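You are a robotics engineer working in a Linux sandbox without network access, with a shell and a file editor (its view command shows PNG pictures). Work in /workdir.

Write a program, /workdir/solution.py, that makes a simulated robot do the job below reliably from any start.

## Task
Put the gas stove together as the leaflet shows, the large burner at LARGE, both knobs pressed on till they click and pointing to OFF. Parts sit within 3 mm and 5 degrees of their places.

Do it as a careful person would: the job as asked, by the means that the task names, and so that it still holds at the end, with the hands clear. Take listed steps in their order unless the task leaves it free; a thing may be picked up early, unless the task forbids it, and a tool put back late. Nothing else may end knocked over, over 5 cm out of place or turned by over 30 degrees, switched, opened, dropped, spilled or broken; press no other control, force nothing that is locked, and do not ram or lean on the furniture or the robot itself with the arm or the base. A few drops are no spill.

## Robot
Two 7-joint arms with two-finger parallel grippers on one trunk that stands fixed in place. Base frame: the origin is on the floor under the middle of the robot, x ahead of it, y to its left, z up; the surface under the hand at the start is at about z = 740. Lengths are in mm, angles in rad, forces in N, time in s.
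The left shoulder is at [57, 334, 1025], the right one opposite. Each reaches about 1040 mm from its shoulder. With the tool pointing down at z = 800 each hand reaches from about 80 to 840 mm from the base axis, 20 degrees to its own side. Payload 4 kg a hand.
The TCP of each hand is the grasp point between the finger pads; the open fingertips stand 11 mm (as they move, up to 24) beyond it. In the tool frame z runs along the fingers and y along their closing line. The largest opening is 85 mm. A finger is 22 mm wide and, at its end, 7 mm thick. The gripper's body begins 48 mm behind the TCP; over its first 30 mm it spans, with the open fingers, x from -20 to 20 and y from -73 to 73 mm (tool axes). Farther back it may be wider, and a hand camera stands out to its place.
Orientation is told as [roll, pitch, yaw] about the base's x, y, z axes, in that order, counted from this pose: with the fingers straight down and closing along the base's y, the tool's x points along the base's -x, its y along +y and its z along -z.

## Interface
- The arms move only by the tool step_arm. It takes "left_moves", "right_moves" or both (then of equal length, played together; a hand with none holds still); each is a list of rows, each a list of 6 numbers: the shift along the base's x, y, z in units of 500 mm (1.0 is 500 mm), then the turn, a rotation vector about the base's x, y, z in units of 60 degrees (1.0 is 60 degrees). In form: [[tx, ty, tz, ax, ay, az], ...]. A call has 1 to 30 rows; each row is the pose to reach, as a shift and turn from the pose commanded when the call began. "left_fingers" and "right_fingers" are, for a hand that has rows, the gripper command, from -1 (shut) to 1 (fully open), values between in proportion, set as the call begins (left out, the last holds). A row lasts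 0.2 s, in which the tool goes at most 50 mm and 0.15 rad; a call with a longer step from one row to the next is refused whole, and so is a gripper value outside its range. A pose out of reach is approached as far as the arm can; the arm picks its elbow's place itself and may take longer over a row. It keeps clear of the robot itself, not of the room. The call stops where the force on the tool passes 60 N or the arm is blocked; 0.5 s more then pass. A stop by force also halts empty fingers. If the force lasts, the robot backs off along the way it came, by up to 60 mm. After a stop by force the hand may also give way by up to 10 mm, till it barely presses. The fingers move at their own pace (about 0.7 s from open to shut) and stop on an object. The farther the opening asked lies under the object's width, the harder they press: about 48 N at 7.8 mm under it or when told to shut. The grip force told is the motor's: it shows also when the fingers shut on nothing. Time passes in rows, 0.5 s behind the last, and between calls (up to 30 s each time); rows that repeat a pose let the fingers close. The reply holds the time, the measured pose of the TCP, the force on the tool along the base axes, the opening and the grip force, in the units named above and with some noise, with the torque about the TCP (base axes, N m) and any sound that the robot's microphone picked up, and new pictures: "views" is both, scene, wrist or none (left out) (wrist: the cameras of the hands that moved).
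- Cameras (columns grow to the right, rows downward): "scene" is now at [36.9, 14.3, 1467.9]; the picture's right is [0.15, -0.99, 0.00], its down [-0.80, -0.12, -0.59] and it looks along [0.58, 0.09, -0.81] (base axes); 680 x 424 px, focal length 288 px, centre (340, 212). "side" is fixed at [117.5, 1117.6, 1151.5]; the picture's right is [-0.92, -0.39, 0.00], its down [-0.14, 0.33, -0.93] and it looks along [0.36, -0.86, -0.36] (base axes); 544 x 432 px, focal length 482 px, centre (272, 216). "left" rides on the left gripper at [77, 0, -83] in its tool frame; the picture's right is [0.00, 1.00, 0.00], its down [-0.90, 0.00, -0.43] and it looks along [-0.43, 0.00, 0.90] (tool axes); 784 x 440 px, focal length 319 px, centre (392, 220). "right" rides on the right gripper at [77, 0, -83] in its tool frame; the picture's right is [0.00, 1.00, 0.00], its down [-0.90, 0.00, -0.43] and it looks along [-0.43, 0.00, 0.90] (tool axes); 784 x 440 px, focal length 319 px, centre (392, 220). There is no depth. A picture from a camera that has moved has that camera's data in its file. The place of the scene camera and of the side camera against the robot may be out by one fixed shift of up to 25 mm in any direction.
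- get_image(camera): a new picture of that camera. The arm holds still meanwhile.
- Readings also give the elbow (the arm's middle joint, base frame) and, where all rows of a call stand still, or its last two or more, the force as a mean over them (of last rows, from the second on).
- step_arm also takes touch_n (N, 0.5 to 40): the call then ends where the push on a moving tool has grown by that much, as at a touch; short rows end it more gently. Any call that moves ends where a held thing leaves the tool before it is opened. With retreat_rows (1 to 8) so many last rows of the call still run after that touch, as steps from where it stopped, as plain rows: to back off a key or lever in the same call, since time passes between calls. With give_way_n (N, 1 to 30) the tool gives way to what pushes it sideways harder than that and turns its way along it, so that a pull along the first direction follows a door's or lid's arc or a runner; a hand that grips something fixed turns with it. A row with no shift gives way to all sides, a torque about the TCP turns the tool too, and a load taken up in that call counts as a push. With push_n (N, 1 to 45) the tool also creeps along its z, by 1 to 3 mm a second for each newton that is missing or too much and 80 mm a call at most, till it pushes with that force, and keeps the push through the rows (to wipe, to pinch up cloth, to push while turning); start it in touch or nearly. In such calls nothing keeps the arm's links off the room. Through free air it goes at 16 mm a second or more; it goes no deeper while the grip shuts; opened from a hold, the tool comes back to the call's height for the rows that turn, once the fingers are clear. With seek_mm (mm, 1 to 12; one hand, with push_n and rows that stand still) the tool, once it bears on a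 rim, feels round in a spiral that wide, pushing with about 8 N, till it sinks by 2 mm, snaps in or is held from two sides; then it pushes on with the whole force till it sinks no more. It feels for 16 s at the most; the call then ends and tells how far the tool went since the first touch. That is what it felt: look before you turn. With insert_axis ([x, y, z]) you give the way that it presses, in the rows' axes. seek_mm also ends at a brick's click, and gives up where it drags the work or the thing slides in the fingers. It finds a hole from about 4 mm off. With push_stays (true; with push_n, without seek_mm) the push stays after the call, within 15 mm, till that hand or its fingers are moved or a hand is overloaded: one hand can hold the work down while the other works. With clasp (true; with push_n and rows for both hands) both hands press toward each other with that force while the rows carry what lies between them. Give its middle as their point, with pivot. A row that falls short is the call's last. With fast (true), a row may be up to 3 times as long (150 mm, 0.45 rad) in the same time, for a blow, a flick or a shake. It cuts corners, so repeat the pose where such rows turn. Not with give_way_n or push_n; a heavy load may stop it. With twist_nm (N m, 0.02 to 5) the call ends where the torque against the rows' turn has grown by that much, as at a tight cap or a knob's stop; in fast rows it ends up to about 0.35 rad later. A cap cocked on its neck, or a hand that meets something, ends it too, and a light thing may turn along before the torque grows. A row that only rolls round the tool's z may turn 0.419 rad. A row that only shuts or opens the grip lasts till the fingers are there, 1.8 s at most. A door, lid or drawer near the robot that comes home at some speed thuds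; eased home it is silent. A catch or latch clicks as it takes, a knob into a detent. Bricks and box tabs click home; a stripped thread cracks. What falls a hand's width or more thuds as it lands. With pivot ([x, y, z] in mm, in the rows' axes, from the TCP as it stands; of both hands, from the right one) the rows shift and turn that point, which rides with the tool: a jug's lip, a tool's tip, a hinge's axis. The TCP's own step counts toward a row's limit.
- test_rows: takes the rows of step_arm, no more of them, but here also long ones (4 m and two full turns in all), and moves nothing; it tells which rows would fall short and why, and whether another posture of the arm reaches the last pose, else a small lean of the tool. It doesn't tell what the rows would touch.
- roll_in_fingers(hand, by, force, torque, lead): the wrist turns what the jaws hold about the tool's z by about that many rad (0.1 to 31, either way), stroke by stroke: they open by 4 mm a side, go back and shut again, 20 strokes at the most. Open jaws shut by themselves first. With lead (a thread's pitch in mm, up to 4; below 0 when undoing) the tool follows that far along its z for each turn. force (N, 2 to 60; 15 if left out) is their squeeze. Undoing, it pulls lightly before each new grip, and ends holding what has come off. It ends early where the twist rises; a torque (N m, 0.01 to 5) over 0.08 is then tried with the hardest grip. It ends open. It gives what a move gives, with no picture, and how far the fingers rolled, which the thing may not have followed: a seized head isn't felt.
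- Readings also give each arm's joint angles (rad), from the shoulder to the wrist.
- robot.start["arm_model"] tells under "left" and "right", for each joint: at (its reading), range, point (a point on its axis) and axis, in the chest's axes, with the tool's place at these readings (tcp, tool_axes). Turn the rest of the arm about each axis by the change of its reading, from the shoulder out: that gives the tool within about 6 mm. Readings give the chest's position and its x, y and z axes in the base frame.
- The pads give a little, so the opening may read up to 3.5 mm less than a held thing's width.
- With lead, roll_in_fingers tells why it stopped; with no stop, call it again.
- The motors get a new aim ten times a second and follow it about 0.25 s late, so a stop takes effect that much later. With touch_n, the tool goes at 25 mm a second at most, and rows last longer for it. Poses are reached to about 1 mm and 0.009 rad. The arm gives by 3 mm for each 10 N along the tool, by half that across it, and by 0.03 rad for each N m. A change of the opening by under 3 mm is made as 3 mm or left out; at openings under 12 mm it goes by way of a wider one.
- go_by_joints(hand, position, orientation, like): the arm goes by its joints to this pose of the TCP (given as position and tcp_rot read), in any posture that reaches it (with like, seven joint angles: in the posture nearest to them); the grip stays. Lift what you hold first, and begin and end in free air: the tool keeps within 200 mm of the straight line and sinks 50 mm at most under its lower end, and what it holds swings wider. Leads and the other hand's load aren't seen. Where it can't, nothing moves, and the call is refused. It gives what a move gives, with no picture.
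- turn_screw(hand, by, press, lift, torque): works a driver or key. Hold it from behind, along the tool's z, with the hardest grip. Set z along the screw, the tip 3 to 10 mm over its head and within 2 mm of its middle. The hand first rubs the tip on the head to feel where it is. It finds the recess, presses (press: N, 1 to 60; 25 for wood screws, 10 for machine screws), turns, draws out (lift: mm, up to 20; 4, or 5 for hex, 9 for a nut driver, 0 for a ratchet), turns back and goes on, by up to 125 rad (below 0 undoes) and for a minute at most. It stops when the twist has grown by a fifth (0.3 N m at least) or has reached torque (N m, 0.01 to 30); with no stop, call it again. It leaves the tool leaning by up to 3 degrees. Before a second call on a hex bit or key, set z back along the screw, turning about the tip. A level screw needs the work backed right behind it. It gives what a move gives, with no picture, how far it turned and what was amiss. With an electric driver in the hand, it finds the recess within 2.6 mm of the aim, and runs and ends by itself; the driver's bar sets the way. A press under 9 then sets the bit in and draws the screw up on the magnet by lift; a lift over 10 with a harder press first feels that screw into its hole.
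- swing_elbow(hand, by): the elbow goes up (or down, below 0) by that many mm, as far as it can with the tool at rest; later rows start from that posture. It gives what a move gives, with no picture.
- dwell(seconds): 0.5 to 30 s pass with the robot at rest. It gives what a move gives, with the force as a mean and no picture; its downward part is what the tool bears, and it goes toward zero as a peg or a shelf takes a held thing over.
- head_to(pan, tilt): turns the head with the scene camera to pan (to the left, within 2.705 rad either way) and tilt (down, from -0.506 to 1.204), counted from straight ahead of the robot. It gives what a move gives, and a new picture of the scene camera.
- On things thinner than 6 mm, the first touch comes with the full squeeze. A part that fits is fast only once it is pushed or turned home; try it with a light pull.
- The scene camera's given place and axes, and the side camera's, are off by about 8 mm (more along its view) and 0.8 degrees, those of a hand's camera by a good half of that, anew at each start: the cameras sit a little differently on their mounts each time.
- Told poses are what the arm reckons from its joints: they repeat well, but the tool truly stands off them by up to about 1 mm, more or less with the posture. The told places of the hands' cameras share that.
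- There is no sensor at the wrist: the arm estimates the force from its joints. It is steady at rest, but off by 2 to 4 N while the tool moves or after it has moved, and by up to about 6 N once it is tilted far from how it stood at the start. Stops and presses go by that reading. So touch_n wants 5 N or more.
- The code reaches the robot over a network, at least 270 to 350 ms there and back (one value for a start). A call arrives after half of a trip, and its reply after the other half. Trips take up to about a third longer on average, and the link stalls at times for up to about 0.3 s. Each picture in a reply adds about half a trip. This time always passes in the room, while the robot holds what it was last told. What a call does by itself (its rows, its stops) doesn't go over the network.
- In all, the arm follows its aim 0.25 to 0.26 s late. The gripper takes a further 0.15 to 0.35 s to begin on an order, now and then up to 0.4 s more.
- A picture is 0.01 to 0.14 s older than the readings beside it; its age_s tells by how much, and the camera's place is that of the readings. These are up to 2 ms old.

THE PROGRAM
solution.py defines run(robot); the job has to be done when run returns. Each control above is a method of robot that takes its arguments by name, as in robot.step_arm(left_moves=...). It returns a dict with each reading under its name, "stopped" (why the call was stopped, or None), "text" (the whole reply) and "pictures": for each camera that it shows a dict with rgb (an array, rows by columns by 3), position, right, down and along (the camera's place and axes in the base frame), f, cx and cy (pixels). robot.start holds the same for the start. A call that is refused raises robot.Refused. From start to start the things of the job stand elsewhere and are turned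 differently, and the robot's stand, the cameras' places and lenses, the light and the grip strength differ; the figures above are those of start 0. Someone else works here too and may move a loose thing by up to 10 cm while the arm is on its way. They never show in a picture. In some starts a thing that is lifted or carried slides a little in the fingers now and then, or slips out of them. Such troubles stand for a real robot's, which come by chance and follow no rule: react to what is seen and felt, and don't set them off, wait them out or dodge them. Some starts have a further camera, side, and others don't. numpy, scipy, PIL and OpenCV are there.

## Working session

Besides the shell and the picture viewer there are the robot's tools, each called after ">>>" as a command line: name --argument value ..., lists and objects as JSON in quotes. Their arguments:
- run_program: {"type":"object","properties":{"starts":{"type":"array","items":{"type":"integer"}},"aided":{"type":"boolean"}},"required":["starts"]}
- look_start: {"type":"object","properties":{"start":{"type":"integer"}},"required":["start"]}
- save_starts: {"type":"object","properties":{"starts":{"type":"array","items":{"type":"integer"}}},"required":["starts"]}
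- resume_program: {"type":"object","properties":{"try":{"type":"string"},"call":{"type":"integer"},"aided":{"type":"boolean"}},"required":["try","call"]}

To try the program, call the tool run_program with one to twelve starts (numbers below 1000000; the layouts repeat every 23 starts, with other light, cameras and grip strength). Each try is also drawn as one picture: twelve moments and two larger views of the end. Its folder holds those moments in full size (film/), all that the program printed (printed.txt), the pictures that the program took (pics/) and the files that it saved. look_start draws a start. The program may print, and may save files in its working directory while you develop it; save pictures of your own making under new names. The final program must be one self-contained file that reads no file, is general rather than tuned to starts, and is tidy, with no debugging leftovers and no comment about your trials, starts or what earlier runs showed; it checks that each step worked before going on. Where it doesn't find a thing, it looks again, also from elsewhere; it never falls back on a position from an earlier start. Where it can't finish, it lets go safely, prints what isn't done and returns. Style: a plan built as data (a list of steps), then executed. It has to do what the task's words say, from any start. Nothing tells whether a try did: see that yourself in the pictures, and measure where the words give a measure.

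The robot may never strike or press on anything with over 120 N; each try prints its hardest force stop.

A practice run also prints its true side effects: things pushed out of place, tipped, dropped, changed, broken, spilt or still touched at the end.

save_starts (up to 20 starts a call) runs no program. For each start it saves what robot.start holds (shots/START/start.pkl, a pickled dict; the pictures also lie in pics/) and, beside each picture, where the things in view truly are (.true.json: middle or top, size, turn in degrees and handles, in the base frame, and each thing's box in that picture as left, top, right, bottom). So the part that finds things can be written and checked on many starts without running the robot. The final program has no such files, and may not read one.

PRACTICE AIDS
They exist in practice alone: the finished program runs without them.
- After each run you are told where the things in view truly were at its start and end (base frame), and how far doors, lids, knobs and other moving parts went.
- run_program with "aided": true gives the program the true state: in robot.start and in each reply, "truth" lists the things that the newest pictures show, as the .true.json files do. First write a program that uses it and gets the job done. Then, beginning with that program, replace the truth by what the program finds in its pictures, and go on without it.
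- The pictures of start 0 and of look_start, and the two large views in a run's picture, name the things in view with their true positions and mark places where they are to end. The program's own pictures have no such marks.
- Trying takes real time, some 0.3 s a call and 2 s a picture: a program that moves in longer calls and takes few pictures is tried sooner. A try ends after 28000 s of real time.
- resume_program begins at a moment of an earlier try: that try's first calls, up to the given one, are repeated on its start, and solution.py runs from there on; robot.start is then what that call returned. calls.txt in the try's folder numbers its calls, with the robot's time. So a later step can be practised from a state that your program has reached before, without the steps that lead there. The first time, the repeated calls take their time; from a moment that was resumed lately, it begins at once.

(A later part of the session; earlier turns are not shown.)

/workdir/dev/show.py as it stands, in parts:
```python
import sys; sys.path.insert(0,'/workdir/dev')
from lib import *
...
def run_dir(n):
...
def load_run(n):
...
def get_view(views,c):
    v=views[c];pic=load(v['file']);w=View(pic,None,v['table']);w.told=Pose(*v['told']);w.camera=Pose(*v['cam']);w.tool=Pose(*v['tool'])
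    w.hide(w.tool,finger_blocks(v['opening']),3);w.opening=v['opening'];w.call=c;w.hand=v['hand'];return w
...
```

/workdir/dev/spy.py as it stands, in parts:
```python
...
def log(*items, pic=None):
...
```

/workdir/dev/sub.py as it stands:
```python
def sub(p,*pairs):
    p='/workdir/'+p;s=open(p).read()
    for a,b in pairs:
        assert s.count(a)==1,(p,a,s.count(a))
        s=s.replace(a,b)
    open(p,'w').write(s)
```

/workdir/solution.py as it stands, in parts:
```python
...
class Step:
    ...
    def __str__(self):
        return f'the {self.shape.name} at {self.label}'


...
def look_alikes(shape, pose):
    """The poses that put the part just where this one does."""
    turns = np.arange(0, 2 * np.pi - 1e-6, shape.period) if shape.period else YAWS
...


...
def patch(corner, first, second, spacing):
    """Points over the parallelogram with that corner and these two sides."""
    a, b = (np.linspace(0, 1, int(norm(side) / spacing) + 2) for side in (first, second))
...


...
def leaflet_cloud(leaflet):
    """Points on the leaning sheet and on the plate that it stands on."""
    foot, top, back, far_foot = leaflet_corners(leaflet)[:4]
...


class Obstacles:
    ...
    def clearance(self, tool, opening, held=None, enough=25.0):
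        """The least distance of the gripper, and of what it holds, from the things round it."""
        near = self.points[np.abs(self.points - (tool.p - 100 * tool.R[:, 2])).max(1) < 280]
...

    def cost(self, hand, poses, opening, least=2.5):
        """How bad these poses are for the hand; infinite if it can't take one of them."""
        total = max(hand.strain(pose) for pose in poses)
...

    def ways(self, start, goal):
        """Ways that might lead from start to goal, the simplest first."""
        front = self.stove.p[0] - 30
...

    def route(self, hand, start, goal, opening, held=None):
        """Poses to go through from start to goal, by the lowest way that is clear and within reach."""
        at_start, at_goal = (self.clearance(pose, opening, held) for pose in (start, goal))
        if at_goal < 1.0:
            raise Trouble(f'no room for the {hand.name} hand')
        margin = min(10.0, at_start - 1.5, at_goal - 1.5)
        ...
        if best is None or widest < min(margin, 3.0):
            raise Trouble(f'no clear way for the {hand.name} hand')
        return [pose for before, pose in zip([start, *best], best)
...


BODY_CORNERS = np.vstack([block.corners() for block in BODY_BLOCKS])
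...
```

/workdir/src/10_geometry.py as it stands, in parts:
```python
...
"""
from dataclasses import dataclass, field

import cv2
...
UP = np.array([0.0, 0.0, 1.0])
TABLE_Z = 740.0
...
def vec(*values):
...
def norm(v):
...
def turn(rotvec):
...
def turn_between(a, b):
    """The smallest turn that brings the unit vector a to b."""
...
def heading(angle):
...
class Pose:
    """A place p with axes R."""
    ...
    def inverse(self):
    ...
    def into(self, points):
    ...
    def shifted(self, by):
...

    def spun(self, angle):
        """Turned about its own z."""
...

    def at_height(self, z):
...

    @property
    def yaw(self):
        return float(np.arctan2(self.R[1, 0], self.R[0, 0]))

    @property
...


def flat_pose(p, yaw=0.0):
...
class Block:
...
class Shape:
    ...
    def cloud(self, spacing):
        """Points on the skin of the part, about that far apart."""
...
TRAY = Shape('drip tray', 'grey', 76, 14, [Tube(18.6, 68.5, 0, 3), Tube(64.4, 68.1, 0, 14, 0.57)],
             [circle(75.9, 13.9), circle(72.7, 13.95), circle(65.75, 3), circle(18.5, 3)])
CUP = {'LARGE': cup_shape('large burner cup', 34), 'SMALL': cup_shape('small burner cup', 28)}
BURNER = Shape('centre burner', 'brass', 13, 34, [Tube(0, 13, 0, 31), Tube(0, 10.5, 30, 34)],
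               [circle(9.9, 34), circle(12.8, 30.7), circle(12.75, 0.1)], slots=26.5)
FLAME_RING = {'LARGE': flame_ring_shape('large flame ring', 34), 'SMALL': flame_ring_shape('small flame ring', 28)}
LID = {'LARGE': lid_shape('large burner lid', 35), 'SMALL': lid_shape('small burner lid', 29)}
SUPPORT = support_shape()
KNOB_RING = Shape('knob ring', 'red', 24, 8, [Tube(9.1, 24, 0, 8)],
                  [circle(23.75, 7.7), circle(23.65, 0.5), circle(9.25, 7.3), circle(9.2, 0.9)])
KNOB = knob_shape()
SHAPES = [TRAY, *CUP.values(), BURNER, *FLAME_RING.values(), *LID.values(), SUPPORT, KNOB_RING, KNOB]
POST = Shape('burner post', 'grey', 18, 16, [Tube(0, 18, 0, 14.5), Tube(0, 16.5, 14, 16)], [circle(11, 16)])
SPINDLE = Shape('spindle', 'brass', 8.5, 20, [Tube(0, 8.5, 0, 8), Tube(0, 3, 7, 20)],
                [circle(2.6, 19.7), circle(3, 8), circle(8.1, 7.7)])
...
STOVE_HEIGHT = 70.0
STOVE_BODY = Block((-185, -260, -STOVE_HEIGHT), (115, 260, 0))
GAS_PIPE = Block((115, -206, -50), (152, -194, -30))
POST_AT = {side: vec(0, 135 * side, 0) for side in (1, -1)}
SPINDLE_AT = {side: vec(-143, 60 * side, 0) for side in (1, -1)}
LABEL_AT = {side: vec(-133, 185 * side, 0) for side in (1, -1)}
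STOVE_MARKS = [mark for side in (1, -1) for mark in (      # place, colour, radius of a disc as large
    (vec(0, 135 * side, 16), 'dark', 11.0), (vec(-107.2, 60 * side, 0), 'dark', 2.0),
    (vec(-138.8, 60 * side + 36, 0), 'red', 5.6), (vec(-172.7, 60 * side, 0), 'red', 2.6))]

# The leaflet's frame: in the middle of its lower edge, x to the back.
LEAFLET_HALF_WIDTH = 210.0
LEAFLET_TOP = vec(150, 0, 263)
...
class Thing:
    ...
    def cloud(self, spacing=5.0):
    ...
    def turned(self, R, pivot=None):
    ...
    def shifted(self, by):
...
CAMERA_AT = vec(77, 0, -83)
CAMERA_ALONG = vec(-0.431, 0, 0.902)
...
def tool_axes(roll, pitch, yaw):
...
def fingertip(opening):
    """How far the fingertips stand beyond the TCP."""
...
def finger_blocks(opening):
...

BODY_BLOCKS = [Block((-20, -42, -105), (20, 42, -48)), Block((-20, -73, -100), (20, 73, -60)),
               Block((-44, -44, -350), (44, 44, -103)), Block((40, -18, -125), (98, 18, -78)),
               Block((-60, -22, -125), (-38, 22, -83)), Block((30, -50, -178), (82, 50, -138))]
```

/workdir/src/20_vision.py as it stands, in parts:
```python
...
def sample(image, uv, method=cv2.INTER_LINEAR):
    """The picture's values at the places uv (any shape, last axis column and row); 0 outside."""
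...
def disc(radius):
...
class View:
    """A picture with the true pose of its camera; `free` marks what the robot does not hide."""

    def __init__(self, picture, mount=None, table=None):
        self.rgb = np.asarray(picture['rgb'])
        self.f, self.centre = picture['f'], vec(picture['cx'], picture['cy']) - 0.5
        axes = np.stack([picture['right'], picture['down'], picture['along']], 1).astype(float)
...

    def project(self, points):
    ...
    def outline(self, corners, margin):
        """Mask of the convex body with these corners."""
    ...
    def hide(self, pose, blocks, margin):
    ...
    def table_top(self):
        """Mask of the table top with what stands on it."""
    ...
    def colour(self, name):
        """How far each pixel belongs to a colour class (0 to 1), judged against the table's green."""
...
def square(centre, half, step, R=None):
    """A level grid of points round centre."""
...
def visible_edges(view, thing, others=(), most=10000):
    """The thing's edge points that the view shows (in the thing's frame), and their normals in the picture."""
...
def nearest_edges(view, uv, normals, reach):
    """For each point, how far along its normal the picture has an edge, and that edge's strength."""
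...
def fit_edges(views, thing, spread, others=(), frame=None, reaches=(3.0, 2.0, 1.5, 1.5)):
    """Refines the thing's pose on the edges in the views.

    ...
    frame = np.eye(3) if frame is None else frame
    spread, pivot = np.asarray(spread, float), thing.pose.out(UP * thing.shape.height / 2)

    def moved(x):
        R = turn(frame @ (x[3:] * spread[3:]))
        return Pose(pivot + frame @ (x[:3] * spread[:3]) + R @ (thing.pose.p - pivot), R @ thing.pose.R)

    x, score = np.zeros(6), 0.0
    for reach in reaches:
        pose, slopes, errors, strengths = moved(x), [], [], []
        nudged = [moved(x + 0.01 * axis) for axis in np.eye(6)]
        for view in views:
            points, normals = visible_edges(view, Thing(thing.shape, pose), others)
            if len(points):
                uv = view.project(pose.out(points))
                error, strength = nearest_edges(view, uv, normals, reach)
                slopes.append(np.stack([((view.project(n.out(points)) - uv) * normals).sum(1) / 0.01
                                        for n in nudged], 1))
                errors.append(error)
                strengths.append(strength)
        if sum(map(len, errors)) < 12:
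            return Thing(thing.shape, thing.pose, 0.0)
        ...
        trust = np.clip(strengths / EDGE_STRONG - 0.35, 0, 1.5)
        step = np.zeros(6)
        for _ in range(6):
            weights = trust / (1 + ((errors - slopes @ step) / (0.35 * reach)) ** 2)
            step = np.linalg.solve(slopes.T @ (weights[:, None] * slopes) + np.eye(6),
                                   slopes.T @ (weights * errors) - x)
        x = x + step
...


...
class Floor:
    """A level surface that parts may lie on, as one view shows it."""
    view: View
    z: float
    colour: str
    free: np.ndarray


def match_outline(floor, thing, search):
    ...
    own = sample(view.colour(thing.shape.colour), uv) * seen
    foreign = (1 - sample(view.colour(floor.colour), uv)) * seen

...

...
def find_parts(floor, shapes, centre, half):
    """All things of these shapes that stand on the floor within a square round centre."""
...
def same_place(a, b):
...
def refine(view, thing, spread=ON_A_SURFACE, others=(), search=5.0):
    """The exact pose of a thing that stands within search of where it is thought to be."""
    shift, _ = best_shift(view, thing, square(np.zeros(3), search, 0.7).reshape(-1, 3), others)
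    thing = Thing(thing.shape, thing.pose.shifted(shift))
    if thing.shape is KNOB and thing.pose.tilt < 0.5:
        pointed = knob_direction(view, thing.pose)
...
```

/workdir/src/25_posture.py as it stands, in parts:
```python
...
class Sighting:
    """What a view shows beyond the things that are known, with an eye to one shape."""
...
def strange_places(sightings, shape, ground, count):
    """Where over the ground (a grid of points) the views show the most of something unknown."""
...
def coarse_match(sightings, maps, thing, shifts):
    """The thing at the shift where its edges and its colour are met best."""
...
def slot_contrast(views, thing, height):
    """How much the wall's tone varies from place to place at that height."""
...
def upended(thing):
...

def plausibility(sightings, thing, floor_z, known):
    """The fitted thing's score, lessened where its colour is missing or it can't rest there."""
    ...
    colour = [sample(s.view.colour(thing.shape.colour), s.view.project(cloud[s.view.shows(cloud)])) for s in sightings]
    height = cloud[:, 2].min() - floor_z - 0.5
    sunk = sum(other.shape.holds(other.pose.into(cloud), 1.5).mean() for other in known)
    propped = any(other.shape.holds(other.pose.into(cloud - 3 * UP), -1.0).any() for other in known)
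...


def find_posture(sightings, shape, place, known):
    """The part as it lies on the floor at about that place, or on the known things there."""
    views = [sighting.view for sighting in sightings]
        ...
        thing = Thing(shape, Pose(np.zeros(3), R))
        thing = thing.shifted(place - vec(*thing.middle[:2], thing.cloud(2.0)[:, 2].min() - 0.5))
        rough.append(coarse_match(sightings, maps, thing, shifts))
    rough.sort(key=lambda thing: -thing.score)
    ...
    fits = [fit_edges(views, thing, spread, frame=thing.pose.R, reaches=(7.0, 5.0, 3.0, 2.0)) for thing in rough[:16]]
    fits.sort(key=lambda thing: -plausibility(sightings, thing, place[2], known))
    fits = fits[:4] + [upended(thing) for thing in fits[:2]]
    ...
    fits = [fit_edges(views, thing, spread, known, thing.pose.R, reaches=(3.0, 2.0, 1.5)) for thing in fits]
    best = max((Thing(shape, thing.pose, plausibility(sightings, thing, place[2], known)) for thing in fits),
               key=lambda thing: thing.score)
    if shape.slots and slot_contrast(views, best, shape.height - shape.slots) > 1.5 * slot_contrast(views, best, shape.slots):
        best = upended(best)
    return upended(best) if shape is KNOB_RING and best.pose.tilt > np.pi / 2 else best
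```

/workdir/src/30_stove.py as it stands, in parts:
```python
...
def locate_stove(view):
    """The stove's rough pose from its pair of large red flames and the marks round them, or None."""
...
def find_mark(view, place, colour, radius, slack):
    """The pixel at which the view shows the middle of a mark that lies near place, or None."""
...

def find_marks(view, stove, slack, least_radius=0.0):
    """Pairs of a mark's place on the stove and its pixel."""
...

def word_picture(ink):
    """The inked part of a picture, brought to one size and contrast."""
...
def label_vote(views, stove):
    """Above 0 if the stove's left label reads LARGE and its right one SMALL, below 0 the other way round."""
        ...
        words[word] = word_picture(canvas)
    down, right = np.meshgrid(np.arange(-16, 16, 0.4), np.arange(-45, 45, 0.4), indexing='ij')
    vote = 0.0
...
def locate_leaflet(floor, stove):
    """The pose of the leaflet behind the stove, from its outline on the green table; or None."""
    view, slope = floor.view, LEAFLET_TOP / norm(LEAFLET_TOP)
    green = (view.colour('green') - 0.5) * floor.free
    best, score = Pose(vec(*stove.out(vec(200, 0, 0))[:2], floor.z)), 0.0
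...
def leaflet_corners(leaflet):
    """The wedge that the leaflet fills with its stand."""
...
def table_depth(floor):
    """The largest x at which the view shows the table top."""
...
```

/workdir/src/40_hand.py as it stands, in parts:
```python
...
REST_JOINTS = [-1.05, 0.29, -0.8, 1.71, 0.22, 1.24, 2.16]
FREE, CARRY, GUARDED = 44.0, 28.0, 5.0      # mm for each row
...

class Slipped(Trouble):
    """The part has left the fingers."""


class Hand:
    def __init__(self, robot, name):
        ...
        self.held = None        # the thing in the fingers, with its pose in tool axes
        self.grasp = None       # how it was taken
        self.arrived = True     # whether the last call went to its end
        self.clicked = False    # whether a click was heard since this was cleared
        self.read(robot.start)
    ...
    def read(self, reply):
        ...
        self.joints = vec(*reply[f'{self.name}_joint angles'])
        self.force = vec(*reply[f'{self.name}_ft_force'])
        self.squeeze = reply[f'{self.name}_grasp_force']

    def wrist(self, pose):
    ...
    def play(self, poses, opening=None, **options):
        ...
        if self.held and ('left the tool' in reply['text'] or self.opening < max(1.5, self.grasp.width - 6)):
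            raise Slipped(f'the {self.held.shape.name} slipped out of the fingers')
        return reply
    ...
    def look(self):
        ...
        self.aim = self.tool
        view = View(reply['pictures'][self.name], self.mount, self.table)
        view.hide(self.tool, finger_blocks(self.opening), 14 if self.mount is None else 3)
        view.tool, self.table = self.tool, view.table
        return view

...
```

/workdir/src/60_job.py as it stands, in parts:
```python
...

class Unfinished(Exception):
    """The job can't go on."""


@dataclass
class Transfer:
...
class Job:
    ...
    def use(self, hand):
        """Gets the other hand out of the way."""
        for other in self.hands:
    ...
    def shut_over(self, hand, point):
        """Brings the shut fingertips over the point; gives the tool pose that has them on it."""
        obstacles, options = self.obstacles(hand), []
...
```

View /workdir/pics/o.png

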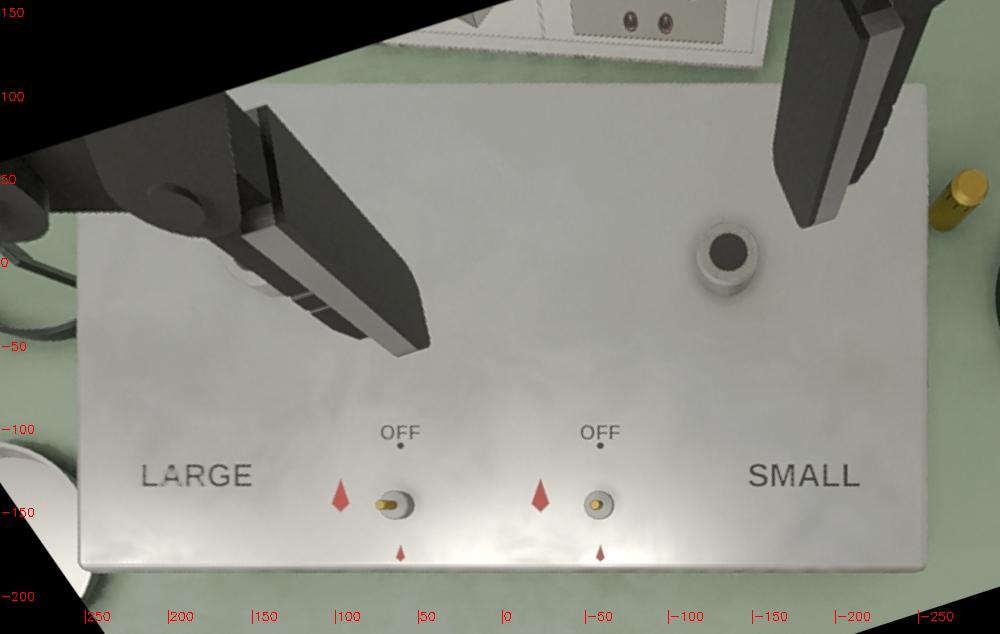

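```bash
cd /workdir && cat > /tmp/e.py <<'E'
import sys; sys.path.insert(0,'/workdir/dev')
from sub import sub
s=open('/workdir/src/30_stove.py').read()
a=s.index('def find_marks(');b=s.index('def word_picture(')
s=s[:a]+'''def find_marks(view, stove, slack, marks=STOVE_MARKS):
    """Pairs of a mark's place on the stove and its pixel."""
    pairs = [(place, find_mark(view, stove.out(place), colour, radius, slack)) for place, colour, radius in marks]
    return [(place, pixel) for place, pixel in pairs if pixel is not None]


def calibrate(views, stove, mount=None, top=None):
    """Fits the stove's pose, and the camera's true seat on its mount unless that is given.

    top is the height of the stove top, if it has been felt. The arm may stand a little off its told pose in
    each view. Returns the mount and the stove, with the mean error in pixels (infinite if too few marks showed).
    """
    marks = [mark for mark in STOVE_MARKS if mount is None or mark[0][2] == 0]
    top, top_spread = (TABLE_Z + STOVE_HEIGHT, 1.0) if top is None else (top, 0.03)
    spread = np.r_[vec(3.5, 3.5, 3.5, 0.007, 0.007, 0.007) * (1.0 if mount is None else 1e-3),
                   100, 100, top_spread, 1, np.full(3 * len(views), 0.6)]
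    mount, guess = mount or Pose(np.zeros(3)), flat_pose(vec(*stove.p[:2], top), stove.yaw)

    def unpack(x):
        x = x * spread
        seat = mount @ Pose(x[:3], turn(x[3:6]))
        for view, offset in zip(views, x[10:].reshape(-1, 3)):
            view.camera = (view.told @ seat).shifted(offset)
        return seat, guess.shifted(x[6:9]).spun(x[9])

    def misfit(x, found):
        pose = unpack(x)[1]
        errors = [view.project(pose.out(place)) - pixel for view, pairs in zip(views, found) for place, pixel in pairs]
        errors = np.concatenate(errors)
        return np.r_[0.2 * x, errors / (1 + (errors / 0.8) ** 2) ** 0.25]

    x, error = np.zeros(len(spread)), np.inf
    for slack, least_radius in ((20.0, 5.0), (5.0, 0.0), (2.5, 0.0)):
        pose = unpack(x)[1]
        found = [find_marks(view, pose, slack, [mark for mark in marks if mark[2] >= least_radius]) for view in views]
        if sum(map(len, found)) < 1.5 * len(views):
            return *unpack(x), np.inf
        result = least_squares(misfit, x, args=(found,))
        x, error = result.x, float(np.abs(result.fun[len(x):]).mean())
    return *unpack(x), error


'''+s[b:]
open('/workdir/src/30_stove.py','w').write(s)
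E
python3 /tmp/e.py; cat > dev/t_cal.py <<'E'
from show import *
import re
for n in sys.argv[1:]:
    pics,views=load_run(n);L=open(run_dir(n)+'/log.txt').read()
    tops=[float(x) for x in re.findall(r'\] calib (\d+\.\d+) ',L)]
    for hand,top in zip(('left','right'),tops):
        cs=[c for c in sorted(views) if views[c]['hand']==hand and not views[c]['stove']][-6:]
        late=[v for c2,v in sorted(views.items()) if v['stove'] and v['hand']==hand][0]
        old=Pose(*late['told']).inverse()@Pose(*late['cam']);st=Pose(*late['stove'])
        vs=[get_view(views,c) for c in cs]
        for w in vs: w.hide(w.tool,finger_blocks(w.opening),14)
        t0=time.time();m0,s0,e0=calibrate(vs,st.shifted(vec(3,-4,0)));m,s,e=calibrate(vs,s0,top=top);t0=time.time()-t0
        out=[]
        for mount in (old,m):
            ys=[]
            for p in pics:
                if p['tag']=='held' and views[p['call']]['hand']==hand and p['thing'][0] not in('drip tray','pan support'):
                    v=get_view(views,p['call']);t=unpack(p['thing']);cam=v.told@mount
                    t.pose=Pose(cam.out(v.camera.into(t.pose.p)),t.pose.R);v.camera=cam
                    t=fit_edges([v],t,(3,3,3,.002,.002,.002));ys.append(v.tool.into(t.pose.p)[1])
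            out.append(np.mean(ys))
        print(n,hand,'old',old.p,'new',m.p,'stove d',s.p-st.p,'free z %.1f'%(s0.p[2]-top),'err %.2f %.2f'%(e0,e),'held y',np.array(out),'vote %.1f'%label_vote(vs,s),'%.1fs'%t0)
E
cd dev && python3 t_cal.py 12.0 12.3 12.5 12.6 12.7
```

```text
12.0 left old [-1.91 -2.03 -5.23] new [-1.71 -2.01 -5.22] stove d [ 0.01  0.01 -0.  ] free z -0.1 err 0.05 0.05 held y [-0.25 -0.17] vote 2.5 0.6s
12.0 right old [-2.37  4.74  3.82] new [-2.07  4.84  3.65] stove d [ 0.29 -0.09  0.01] free z 0.1 err 0.09 0.09 held y [-0.    0.13] vote 2.4 0.6s
12.3 left old [ 0.07 -3.32  0.13] new [ 0.27 -2.96  0.24] stove d [-0.16 -0.03 -0.01] free z 0.4 err 0.07 0.07 held y [-0.12 -0.03] vote 3.0 0.6s
12.3 right old [-5.01  1.83  2.31] new [-5.36  2.31  2.44] stove d [-0.32  0.26 -0.01] free z 0.2 err 0.04 0.04 held y [-0.04 -0.1 ] vote 2.3 0.6s
12.5 left old [-2.42 -2.08  5.2 ] new [-1.22 -1.15  5.7 ] stove d [-0.47 -0.06 -0.04] free z 1.8 err 0.10 0.10 held y [-0.46  0.13] vote 3.0 0.7s
12.5 right old [ 1.42 -2.31  2.13] new [ 1.56 -2.11  2.27] stove d [ 0.27 -0.2  -0.01] free z 0.5 err 0.07 0.07 held y [0.11 0.08] vote 2.9 0.6s
12.6 left old [ 1.7  -2.61  1.27] new [ 1.74 -2.32  1.41] stove d [-0.01  0.04 -0.02] free z 0.4 err 0.08 0.08 held y [0.31 0.36] vote 2.2 0.6s
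12.6 right old [0.1  2.94 2.17] new [-0.17  3.48  2.76] stove d [-0.47  0.23 -0.04] free z 0.6 err 0.08 0.08 held y [-0.05 -0.16] vote 2.9 0.5s
12.7 left old [-2.83 -5.41  0.48] new [-2.22 -4.77  0.61] stove d [-0.16  0.01 -0.02] free z 0.6 err 0.06 0.06 held y [-0.22  0.1 ] vote 2.9 0.6s
12.7 right old [-2.84 -1.42  6.1 ] new [-2.5  -1.53  6.03] stove d [ 0.34 -0.29 -0.01] free z 0.4 err 0.06 0.06 held y [0.22 0.3 ] vote 2.3 0.6s
```

```bash
cd /workdir && cat > /tmp/e.py <<'E'
import sys; sys.path.insert(0,'/workdir/dev')
from sub import sub
sub('src/10_geometry.py',
("POST_AT = {side: vec(0, 135 * side, 0) for side in (1, -1)}\nSPINDLE_AT = {side: vec(-143, 60 * side, 0) for side in (1, -1)}\nLABEL_AT = {side: vec(-133, 185 * side, 0) for side in (1, -1)}\n",
 "FIXTURE_AT = {(shape, side): vec(x, y * side, 0)\n              for shape, x, y in ((POST, 0, 135), (SPINDLE, -143, 60)) for side in (1, -1)}\nLABEL_AT = {side: vec(-128, 183 * side, 0) for side in (1, -1)}\n"),
("(vec(-172.7, 60 * side, 0), 'red', 2.6))]\n",
 """(vec(-172.7, 60 * side, 0), 'red', 2.6))]
STOVE_PRINT = [Block((x - a, y - b, 0), (x + a, y + b, 0)) for side in (1, -1) for x, y, a, b in (
    (-126, 183 * side, 10, 37), (-103, 60 * side, 8, 14), (-138, 60 * side + 36, 12, 7), (-172, 60 * side, 6, 4))]
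"""),
("    @property\n    def middle(self):\n        return self.pose.out(UP * self.shape.height / 2)\n",
 "    @property\n    def middle(self):\n        return self.pose.out(UP * self.shape.height / 2)\n"),
("BODY_BLOCKS = [", "def corners_of(blocks):\n    return np.vstack([block.corners() for block in blocks])\n\n\nBODY_BLOCKS = ["),
("Block((30, -50, -178), (82, 50, -138))]\n", "Block((30, -50, -178), (82, 50, -138))]\nBODY_CORNERS = corners_of(BODY_BLOCKS)\n"))
sub('src/20_vision.py',
("def __init__(self, picture, mount=None, table=None):\n        self.rgb = np.asarray(picture['rgb'])\n",
 "def __init__(self, picture, tool=None, mount=None, table=None):\n        self.rgb, self.tool = np.asarray(picture['rgb']), tool\n"),
("""    spread, pivot = np.asarray(spread, float), thing.pose.out(UP * thing.shape.height / 2)

    def moved(x):
        R = turn(frame @ (x[3:] * spread[3:]))
        return Pose(pivot + frame @ (x[:3] * spread[:3]) + R @ (thing.pose.p - pivot), R @ thing.pose.R)

    x, score = np.zeros(6), 0.0
    for reach in reaches:
        pose, slopes, errors, strengths = moved(x), [], [], []
        nudged = [moved(x + 0.01 * axis) for axis in np.eye(6)]
        for view in views:
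            points, normals = visible_edges(view, Thing(thing.shape, pose), others)
            if len(points):
                uv = view.project(pose.out(points))
                error, strength = nearest_edges(view, uv, normals, reach)
                slopes.append(np.stack([((view.project(n.out(points)) - uv) * normals).sum(1) / 0.01
                                        for n in nudged], 1))
                errors.append(error)
                strengths.append(strength)
""","""    wobble = 0.4 if len(views) > 1 else 0.0     # pixels by which views from different postures disagree

    def moved(x):
        shift, rotation = (x[:6] * spread).reshape(2, 3) @ frame.T
        return thing.turned(turn(rotation)).pose.shifted(shift)

    x, score = np.zeros(6 + 2 * len(views)), 0.0
    for reach in reaches:
        pose, slopes, errors, strengths = moved(x), [], [], []
        nudged = [moved(x[:6] + 0.01 * axis) for axis in np.eye(6)]
        for view, own in zip(views, np.eye(len(x))[6:].reshape(-1, 2, len(x)) * wobble):
            points, normals = visible_edges(view, Thing(thing.shape, pose), others)
            if len(points):
                uv = view.project(pose.out(points))
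                error, strength = nearest_edges(view, uv + own @ x, normals, reach)
                slopes.append(normals @ own)
                slopes[-1][:, :6] = np.stack([((view.project(n.out(points)) - uv) * normals).sum(1) / 0.01
                                              for n in nudged], 1)
                errors.append(error)
                strengths.append(strength)
"""),
("        step = np.zeros(6)\n","        step = np.zeros(len(x))\n"),
("+ np.eye(6),\n","+ np.eye(len(x)),\n"),
("    thing = Thing(thing.shape, thing.pose.shifted(shift))\n    if thing.shape is KNOB and","    thing = thing.shifted(shift)\n    if thing.shape is KNOB and"))
sub('src/30_stove.py',("np.arange(-16, 16, 0.4), np.arange(-45, 45, 0.4)","np.arange(-18, 18, 0.4), np.arange(-45, 45, 0.4)"))
sub('src/25_posture.py',
("def plausibility(sightings, thing, floor_z, known):","def height_over(ground, thing):\n    \"\"\"The gap under the thing; ground lets points down on the table or the stove.\"\"\"\n    cloud = thing.cloud(2.0)\n    return float((cloud - ground(cloud))[:, 2].min()) - 0.5\n\n\ndef plausibility(sightings, thing, known, ground):"),
("    height = cloud[:, 2].min() - floor_z - 0.5\n","    height = height_over(ground, thing)\n"),
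("def find_posture(sightings, shape, place, known):\n    \"\"\"The part as it lies on the floor","def find_posture(sightings, shape, place, known, ground):\n    \"\"\"The part as it lies on the ground"),
("        thing = thing.shifted(place - vec(*thing.middle[:2], thing.cloud(2.0)[:, 2].min() - 0.5))\n        rough.append(coarse_match(sightings, maps, thing, shifts))",
 "        thing = thing.shifted(place - thing.middle)\n        rough.append(coarse_match(sightings, maps, thing.shifted(-UP * height_over(ground, thing)), shifts))"),
("-plausibility(sightings, thing, place[2], known))","-plausibility(sightings, thing, known, ground))"),
("plausibility(sightings, thing, place[2], known)) for","plausibility(sightings, thing, known, ground)) for"),
("    if shape.slots and slot_contrast(views, best, shape.height - shape.slots) > 1.5 * slot_contrast(views, best, shape.slots):\n        best = upended(best)\n",
 "    if shape.slots:\n        right, wrong = (slot_contrast(views, best, height) for height in (shape.slots, shape.height - shape.slots))\n        best = upended(best) if wrong > 1.5 * right else best\n"))
sub('src/40_hand.py',
("class Slipped(Trouble):\n    \"\"\"The part has left the fingers.\"\"\"\n\n\n","class Unfinished(Exception):\n    \"\"\"The job can't go on.\"\"\"\n\n\n"),
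("        self.grasp = None       # how it was taken\n","        self.grasp = None       # how it was taken\n        self.dropped = None     # a thing that has slipped out, where it was last held\n"),
("        self.force = vec(*reply[f'{self.name}_ft_force'])\n        self.squeeze = reply[f'{self.name}_grasp_force']\n","        self.force = vec(*reply[f'{self.name}_ft_force'])  #DEV\n"),
("            raise Slipped(f'the {self.held.shape.name} slipped out of the fingers')","            self.dropped, self.held = Thing(self.held.shape, self.tool @ self.held.pose), None\n            raise Trouble(f'the {self.dropped.shape.name} slipped out of the fingers')"),
("View(reply['pictures'][self.name], self.mount, self.table)","View(reply['pictures'][self.name], self.tool, self.mount, self.table)"),
("        view.tool, self.table = self.tool, view.table\n","        self.table = view.table\n"))
sub('dev/show.py',("View(pic,None,v['table'])","View(pic,None,None,v['table'])"))
E
python3 /tmp/e.py
cat > src/50_plan.py <<'E'


# ---------------------------------------------------------------------------------------------
# The plan
# ---------------------------------------------------------------------------------------------

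@dataclass(frozen=True)
class Step:
    shape: Shape
    label: str          # the burner that the part belongs to
    fixture: Shape      # the burner post or the spindle that it goes round
    seat: float         # height of the seated part's underside over the stove top
    over: float         # height of the highest thing that it has to pass on its way down
    guides: tuple       # what it has to fit round or into
    press: bool = False

    def __str__(self):
        return f'the {self.shape.name} at {self.label}'

    def shares_place(self, other):
        return (self.label, self.fixture) == (other.label, other.fixture)


STAGES = [
    lambda size: Step(TRAY, size, POST, 0, 16, (POST,)),
    lambda size: Step(CUP[size], size, POST, 3, 16, (POST,)),
    lambda size: Step(BURNER, size, POST, 22, 38, (CUP[size],)),
    lambda size: Step(FLAME_RING[size], size, POST, 22, 56, (CUP[size],)),
    lambda size: Step(LID[size], size, POST, 31, 56, (FLAME_RING[size], BURNER)),
    lambda size: Step(SUPPORT, size, POST, 0, 56, (TRAY,)),
    lambda size: Step(KNOB_RING, size, SPINDLE, 0, 20, (SPINDLE,)),
    lambda size: Step(KNOB, size, SPINDLE, 8, 20, (SPINDLE,), press=True),
]
PLAN = [stage(size) for stage in STAGES for size in ('LARGE', 'SMALL')]


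# ---------------------------------------------------------------------------------------------
# Grasps
# ---------------------------------------------------------------------------------------------

@dataclass
class Grasp:
    tool: Pose          # in the part's frame
    width: float
    opening: float      # on the way in
    cost: float

    @property
    def release(self):
        return max(self.opening - 4, min(self.width + 8, 85.0), 13.0)


# For each round part: where up its wall the pads meet it, how far the fingertips go beyond that, and how
# near to its underside they may come.
GRIP = {**{cup: (16.7, 8.7, 2.0) for cup in CUP.values()}, **{ring: (7.5, 3.0, 1.3) for ring in FLAME_RING.values()},
        **{lid: (8.5, 3.0, 5.5) for lid in LID.values()},
        BURNER: (23.0, 8.0, 9.0), KNOB_RING: (4.0, 2.0, 1.3), KNOB: (8.0, 4.0, 1.5)}
PAD_HALF_WIDTH = 11.0
TRAY_WALL_LEAN = 0.495
PITCH_LIMITS = (-0.9, 1.15)     # of a hand that works just over the table
YAWS = np.arange(24) * np.pi / 12


def pinch(tips, axes, width, opening, cost):
    return Grasp(Pose(tips - axes[:, 2] * fingertip(width), axes), width, opening, cost)


def across(part, axes, depth, lowest, cost):
    """A roomy and a snug grasp across a round part; the pads' low corners stay at or over the height lowest."""
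    width = 38.0 if part.shape is KNOB else 2 * part.shape.radius
    middle = part.pose.out(UP * GRIP[part.shape][0])
    downward = axes[:, 0] * (-1 if axes[2, 0] > 0 else 1)
    corner = depth * axes[:, 2] + PAD_HALF_WIDTH * downward
    lack = lowest + abs(axes[2, 1]) * (width / 2 + 10) - (middle + corner)[2]
    if lack > 0:
        level = vec(*downward[:2], 0) / norm(downward[:2])
        aside = 5 * (1 - np.arcsin(-downward[2]) / 0.8)
        corner += lack * UP + min(1.0, lack / 3) * (aside - corner @ level) * level
    tips = part.pose.into(middle + corner - PAD_HALF_WIDTH * downward)
    return [pinch(tips, part.pose.R.T @ axes, width, min(85.0, width + room), cost + extra)
            for room, extra in ((20, 0), (9, 4))]


def seating_grasps(shape):
    """The ways to hold a part so that it can be set into its seat."""
    if shape is TRAY:
        return [pinch(vec(0, 69.8 * side, 6.6), tool_axes(-TRAY_WALL_LEAN * side, 0, 0), 3.5, 9.0, 0)
                for side in (1, -1)]
    if shape is SUPPORT:
        return [pinch(54 * heading(np.pi / 4) + UP * 48, tool_axes(0, pitch, np.pi / 4 + yaw), 5.0, 28.0,
                      cost + 12 * pitch ** 2)
                for yaw, cost in ((np.pi, 0), (0, 1.5)) for pitch in (0, -0.27, 0.27)]
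    return [grasp for pitch in np.arange(-5, 7) * 0.135
            for yaw in (YAWS[np.abs(np.cos(YAWS)) > 0.4] if shape is KNOB else [0])
            for grasp in across(Thing(shape, Pose(np.zeros(3))), tool_axes(0, pitch, yaw), *GRIP[shape][1:],
                                14 * pitch ** 2)]


def look_alikes(shape, pose):
    """The poses that put the part just where this one does."""
    return [pose.spun(angle) for angle in (np.arange(0, 2 * np.pi - 1e-6, shape.period) if shape.period else YAWS)]


def moving_grasps(part, floor_z):
    """The ways to pick up a part as it lies; the more upright it can then be put down, the cheaper."""
    if part.shape not in GRIP:
        return [Grasp(spin @ grasp.tool, grasp.width, grasp.opening, grasp.cost)
                for grasp in seating_grasps(part.shape) for spin in look_alikes(part.shape, Pose(np.zeros(3)))]
    grasps = []
    for spin in np.arctan2(-part.pose.R[2, 0], part.pose.R[2, 1]) + YAWS:
        closing = part.pose.R @ heading(spin)
        yaw = np.arctan2(closing[1], closing[0]) - np.pi / 2
        for pitch in np.arange(-9, 12) * 0.1 if abs(closing[2]) < 0.3 else []:
            axes = turn_between(heading(yaw + np.pi / 2), closing) @ tool_axes(0, pitch, yaw)
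            axis = part.pose.R[:, 2] @ axes
            upright_pitch = np.arctan2(axis[0], -axis[2])
            lean = abs(upright_pitch - np.clip(upright_pitch, *PITCH_LIMITS))
            cost = 25 * lean + 2 * (pitch ** 2 + min(upright_pitch ** 2, 1.0)) + 30 * closing[2] ** 2
            grasps += across(part, axes, 8.0, floor_z + 1.0, cost)
    return grasps


def resting_poses(held, openings):
    """Tool poses that stand the held part on the floor at the origin, with its lean; the most upright few."""
    upright, poses = held.pose.R.T, []
    fingers = corners_of([block for opening in openings for block in finger_blocks(opening)])
    for lean in sorted(np.arange(-32, 33) * 0.05, key=abs):
        tool = Pose(np.zeros(3), turn(upright[:, 1] * lean) @ upright)
        part = Thing(held.shape, tool @ held.pose)
        tool = tool.shifted(-vec(*part.middle[:2], part.cloud(2.0)[:, 2].min() - 0.5))
        if tool.out(fingers)[:, 2].min() > -0.5 and tool.out(BODY_CORNERS)[:, 2].min() > 6 and tool.R[2, 2] < -0.3:
            poses.append((tool, abs(lean)))
    return poses[:7:2]


def backed_off(tool, distance):
    return tool.shifted(-distance * tool.R[:, 2])


# ---------------------------------------------------------------------------------------------
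# Keeping clear of things
# ---------------------------------------------------------------------------------------------

def patch(corner, first, second, spacing):
    """Points over the parallelogram with that corner and these two sides."""
    a, b = (np.linspace(0, 1, int(norm(side) / spacing) + 2) for side in (first, second))
    return (corner + a[:, None, None] * first + b[:, None] * second).reshape(-1, 3)


def walls_of(block, spacing):
    low, (x, y, z) = vec(*block.low), np.diag(vec(*block.high) - vec(*block.low))
    return np.vstack([patch(corner, side, z, spacing)
                      for corner, side in ((low, x), (low + y, x), (low, y), (low + x, y))])


def leaflet_cloud(leaflet):
    """Points on the leaning sheet and on the plate that it stands on."""
    foot, top, back, far_foot = leaflet_corners(leaflet)[:4]
    rims = [patch(end + 3 * UP, side - foot, 0 * UP, 5) for end in (foot, far_foot) for side in (top, back)]
    return np.vstack([patch(foot, top - foot, far_foot - foot, 12), *rims])


class Obstacles:
    def __init__(self, points, stove, wall):
        self.points, self.stove, self.wall = points, stove, wall

    def headroom(self, points):
        """The least distance of the points from the table and the stove's body."""
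        local = self.stove.into(points)
        return min(STOVE_BODY.distance(local).min(), local[:, 2].min() + STOVE_HEIGHT)

    def clearance(self, tool, opening, held=None, enough=25.0):
        """The least distance of the gripper, and of what it holds, from the things round it."""
        near = self.points[np.abs(self.points - (tool.p - 100 * tool.R[:, 2])).max(1) < 280]
        local = tool.into(near)
        local = local[(np.abs(local[:, :2]).max(1) < 100 + enough) & (local[:, 2] < 25 + enough)]
        least = min(block.distance(local).min(initial=enough) for block in finger_blocks(opening) + BODY_BLOCKS)
        corners = tool.out(BODY_CORNERS)
        least = min(least, self.headroom(corners), self.wall - corners[:, 0].max())
        if held is not None:
            part = Thing(held.shape, tool @ held.pose)
            local = part.pose.into(near)
            beyond = np.stack([np.hypot(local[:, 0], local[:, 1]) - held.shape.radius,
                               np.maximum(-local[:, 2], local[:, 2] - held.shape.height)], 1)
            least = min(least, np.linalg.norm(np.maximum(beyond, 0), axis=1).min(initial=enough),
                        self.headroom(part.cloud(10.0)))
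        return float(least)

    def hides(self, point, eye):
        """Whether something stands between the eye and the surroundings of the point."""
        ray = (eye - point) / norm(eye - point)
        along = (self.points - point) @ ray
        aside = np.linalg.norm(self.points - point - along[:, None] * ray, axis=1)
        return bool(((along > 12) & (along < norm(eye - point)) & (aside < 10)).any())

    def cost(self, hand, poses, opening):
        """How bad these poses are for the hand; infinite if it can't take one of them."""
        total, gap = max(hand.strain(pose) for pose in poses), np.inf
        for pose in poses:
            if total < np.inf and gap > 0.5:
                gap = min(gap, self.clearance(pose, opening))
        return np.inf if gap <= 0.5 else total + (max(0.0, 18 - gap) / 6) ** 2 + 4 * max(0.0, 3 - gap)

    def ways(self, start, goal):
        """Ways that might lead from start to goal, the simplest first."""
        front = self.stove.p[0] - 30
        for leave, enter in ((0, 0), (70, 0), (0, 70), (140, 0), (70, 70), (0, 140)):
            out, into = backed_off(start, leave), backed_off(goal, enter)
            yield [out, into, goal]
            for rise in (0, 35, 80, 140):
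                height = max(out.p[2], into.p[2]) + rise
                first, last = out.at_height(height), into.at_height(height)
                drawn_in = [pose.shifted(vec(front - pose.p[0], 0, 0)) for pose in (first, last)]
                for middle in ([], drawn_in[:1], drawn_in[1:], drawn_in):
                    for way in ([first, *middle, last], [*middle, last], [first, *middle]):
                        yield [out, *way, into, goal]

    def route(self, hand, start, goal, opening, held=None):
        """Poses to go through from start to goal, by the lowest way that is clear and within reach."""
        at_start, at_goal = (self.clearance(pose, opening, held) for pose in (start, goal))
        if at_goal < 0.5:
            raise Trouble(f'no room for the {hand.name} hand')
        best, widest = None, -np.inf
        for goals in self.ways(start, goal):
            poses = [pose for a, b in zip([start, *goals], goals) for pose in hand.between(a, b, 14.0, 0.15)]
            if all(hand.strain(pose, slack=1.0) < np.inf for pose in poses[2:-1:2]):
                spare = np.inf
                for pose in poses:
                    # Near a tight start or goal the hand can't be asked to keep the full distance.
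                    wanted = min(10.0, at_start - 1.5 + 0.1 * norm(pose.p - start.p),
                                 at_goal - 1.5 + 0.1 * norm(pose.p - goal.p))
                    gap = self.clearance(pose, opening, held)
                    spare = min(spare, gap - wanted if gap >= min(wanted, 3.0) else -np.inf)
                    if spare <= widest:
                        break
                if spare > widest:
                    best, widest = goals, spare
                if spare >= 0:
                    break
        if best is None:
            raise Trouble(f'no clear way for the {hand.name} hand')
        return [pose for before, pose in zip([start, *best], best)
                if norm(pose.p - before.p) > 0.5 or norm(pose.R - before.R) > 1e-3] or [goal]
E
cat > src/54_scene.py <<'E'


# ---------------------------------------------------------------------------------------------
# What stands where
# ---------------------------------------------------------------------------------------------

class Scene:
    """What is known of the work place, and how the hands get about in it."""

    def __init__(self, robot):
        self.robot = robot
        self.hands = [Hand(robot, 'left'), Hand(robot, 'right')]
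        self.stove = None       # rough pose; each hand has its own exact one
        self.leaflet = None
        self.wall = np.inf      # x of the wall behind the table
        self.sides = {}         # label: 1 for the stove's left, -1 for its right
        self.loose = []         # parts that lie about
        self.fitted = {}        # step: its part, in the stove's frame
        self.table_places = []  # where parts have stood

    def stove_for(self, hand):
        return hand.stove or self.stove

    def hand_for(self, point):
        return self.hands[int(point[1] < 0)]

    def seat(self, hand, step):
        return self.stove_for(hand) @ Pose(FIXTURE_AT[step.fixture, self.sides[step.label]] + UP * step.seat)

    def ground(self, hand, points):
        """The points let down on the stove top or the table."""
        stove = self.stove_for(hand)
        local = stove.into(points) * (1, 1, 0)
        local[..., 2] = np.where(STOVE_BODY.distance(local - 30 * UP) < -4, 0, -STOVE_HEIGHT)
        return stove.out(local)

    def on_stove(self, hand, steps=PLAN):
        """The posts and spindles, and the fitted parts of these steps."""
        things = [Thing(shape, Pose(place)) for (shape, _), place in FIXTURE_AT.items()]
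        things += [self.fitted[step] for step in steps if step in self.fitted]
        return [Thing(thing.shape, self.stove_for(hand) @ thing.pose) for thing in things]

    def stack(self, hand, step):
        """What else is at the step's place."""
        return [thing for thing in self.on_stove(hand, [other for other in PLAN if other is not step])
                if norm((thing.pose.p - self.seat(hand, step).p)[:2]) < 20]

    def obstacles(self, hand, without=None, seating=None):
        """What the hand has to keep clear of, bar one loose part and what the step named seating builds on."""
        stove, fixed = self.stove_for(hand), self.on_stove(hand)
        if seating is not None:
            beneath = {seating.fixture} | {step.shape for step in PLAN[:PLAN.index(seating)]}
            fixed = [thing for thing in fixed
                     if thing.shape not in beneath or norm((thing.pose.p - self.seat(hand, seating).p)[:2]) > 20]
        clouds = [thing.cloud() for thing in self.loose + fixed if thing is not without]
        clouds += [stove.out(walls_of(STOVE_BODY, 7.0)), stove.out(walls_of(GAS_PIPE, 6.0))]
        if self.leaflet is not None:
            clouds.append(leaflet_cloud(self.leaflet))
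        return Obstacles(np.vstack(clouds), stove, self.wall)

    def free_spots(self, hand, shape):
        """Places on the table with room for the part, the handiest first."""
        known = np.vstack([self.stove.out(STOVE_BODY.corners()), *self.table_places])
        table, points = cv2.convexHull(known[:, :2].astype(np.float32)), self.obstacles(hand).points
        middle, options = self.stove.p + vec(-20, 450 * hand.side, 0), []
        for spot in self.ground(hand, square(middle, 270, 30.0).reshape(-1, 3)):
            inside = cv2.pointPolygonTest(table, (float(spot[0]), float(spot[1])), True)
            room = np.linalg.norm((points - spot)[:, :2], axis=1).min() - shape.radius
            if spot[2] < self.stove.p[2] - 30 and inside > 20 and room > 12:
                options.append((norm(spot - middle) / 100 - min(room, 130) / 25 - min(inside, 110) / 40, spot))
        spots = []
        for _, spot in sorted(options, key=lambda option: option[0]):
            if all(norm(spot - other) > 55 for other in spots):
                spots.append(spot)
        return spots[:6]

    def travel(self, hand, goal, opening=None, step=FREE):
        widest = max(hand.opening, opening or 0)
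        goals = self.obstacles(hand).route(hand, hand.aim, goal, widest, hand.held)
        log('travel', hand.name, [g.p.round() for g in goals], hand.angles(goal))  #DEV
        hand.move(*goals, step=step, opening=opening)

    def rest(self, hand):
        if norm(hand.tool.p - hand.rest.p) < 5:
            return
        try:
            self.travel(hand, hand.rest)
        except Trouble:
            hand.move(backed_off(hand.aim, 80), step=20.0)
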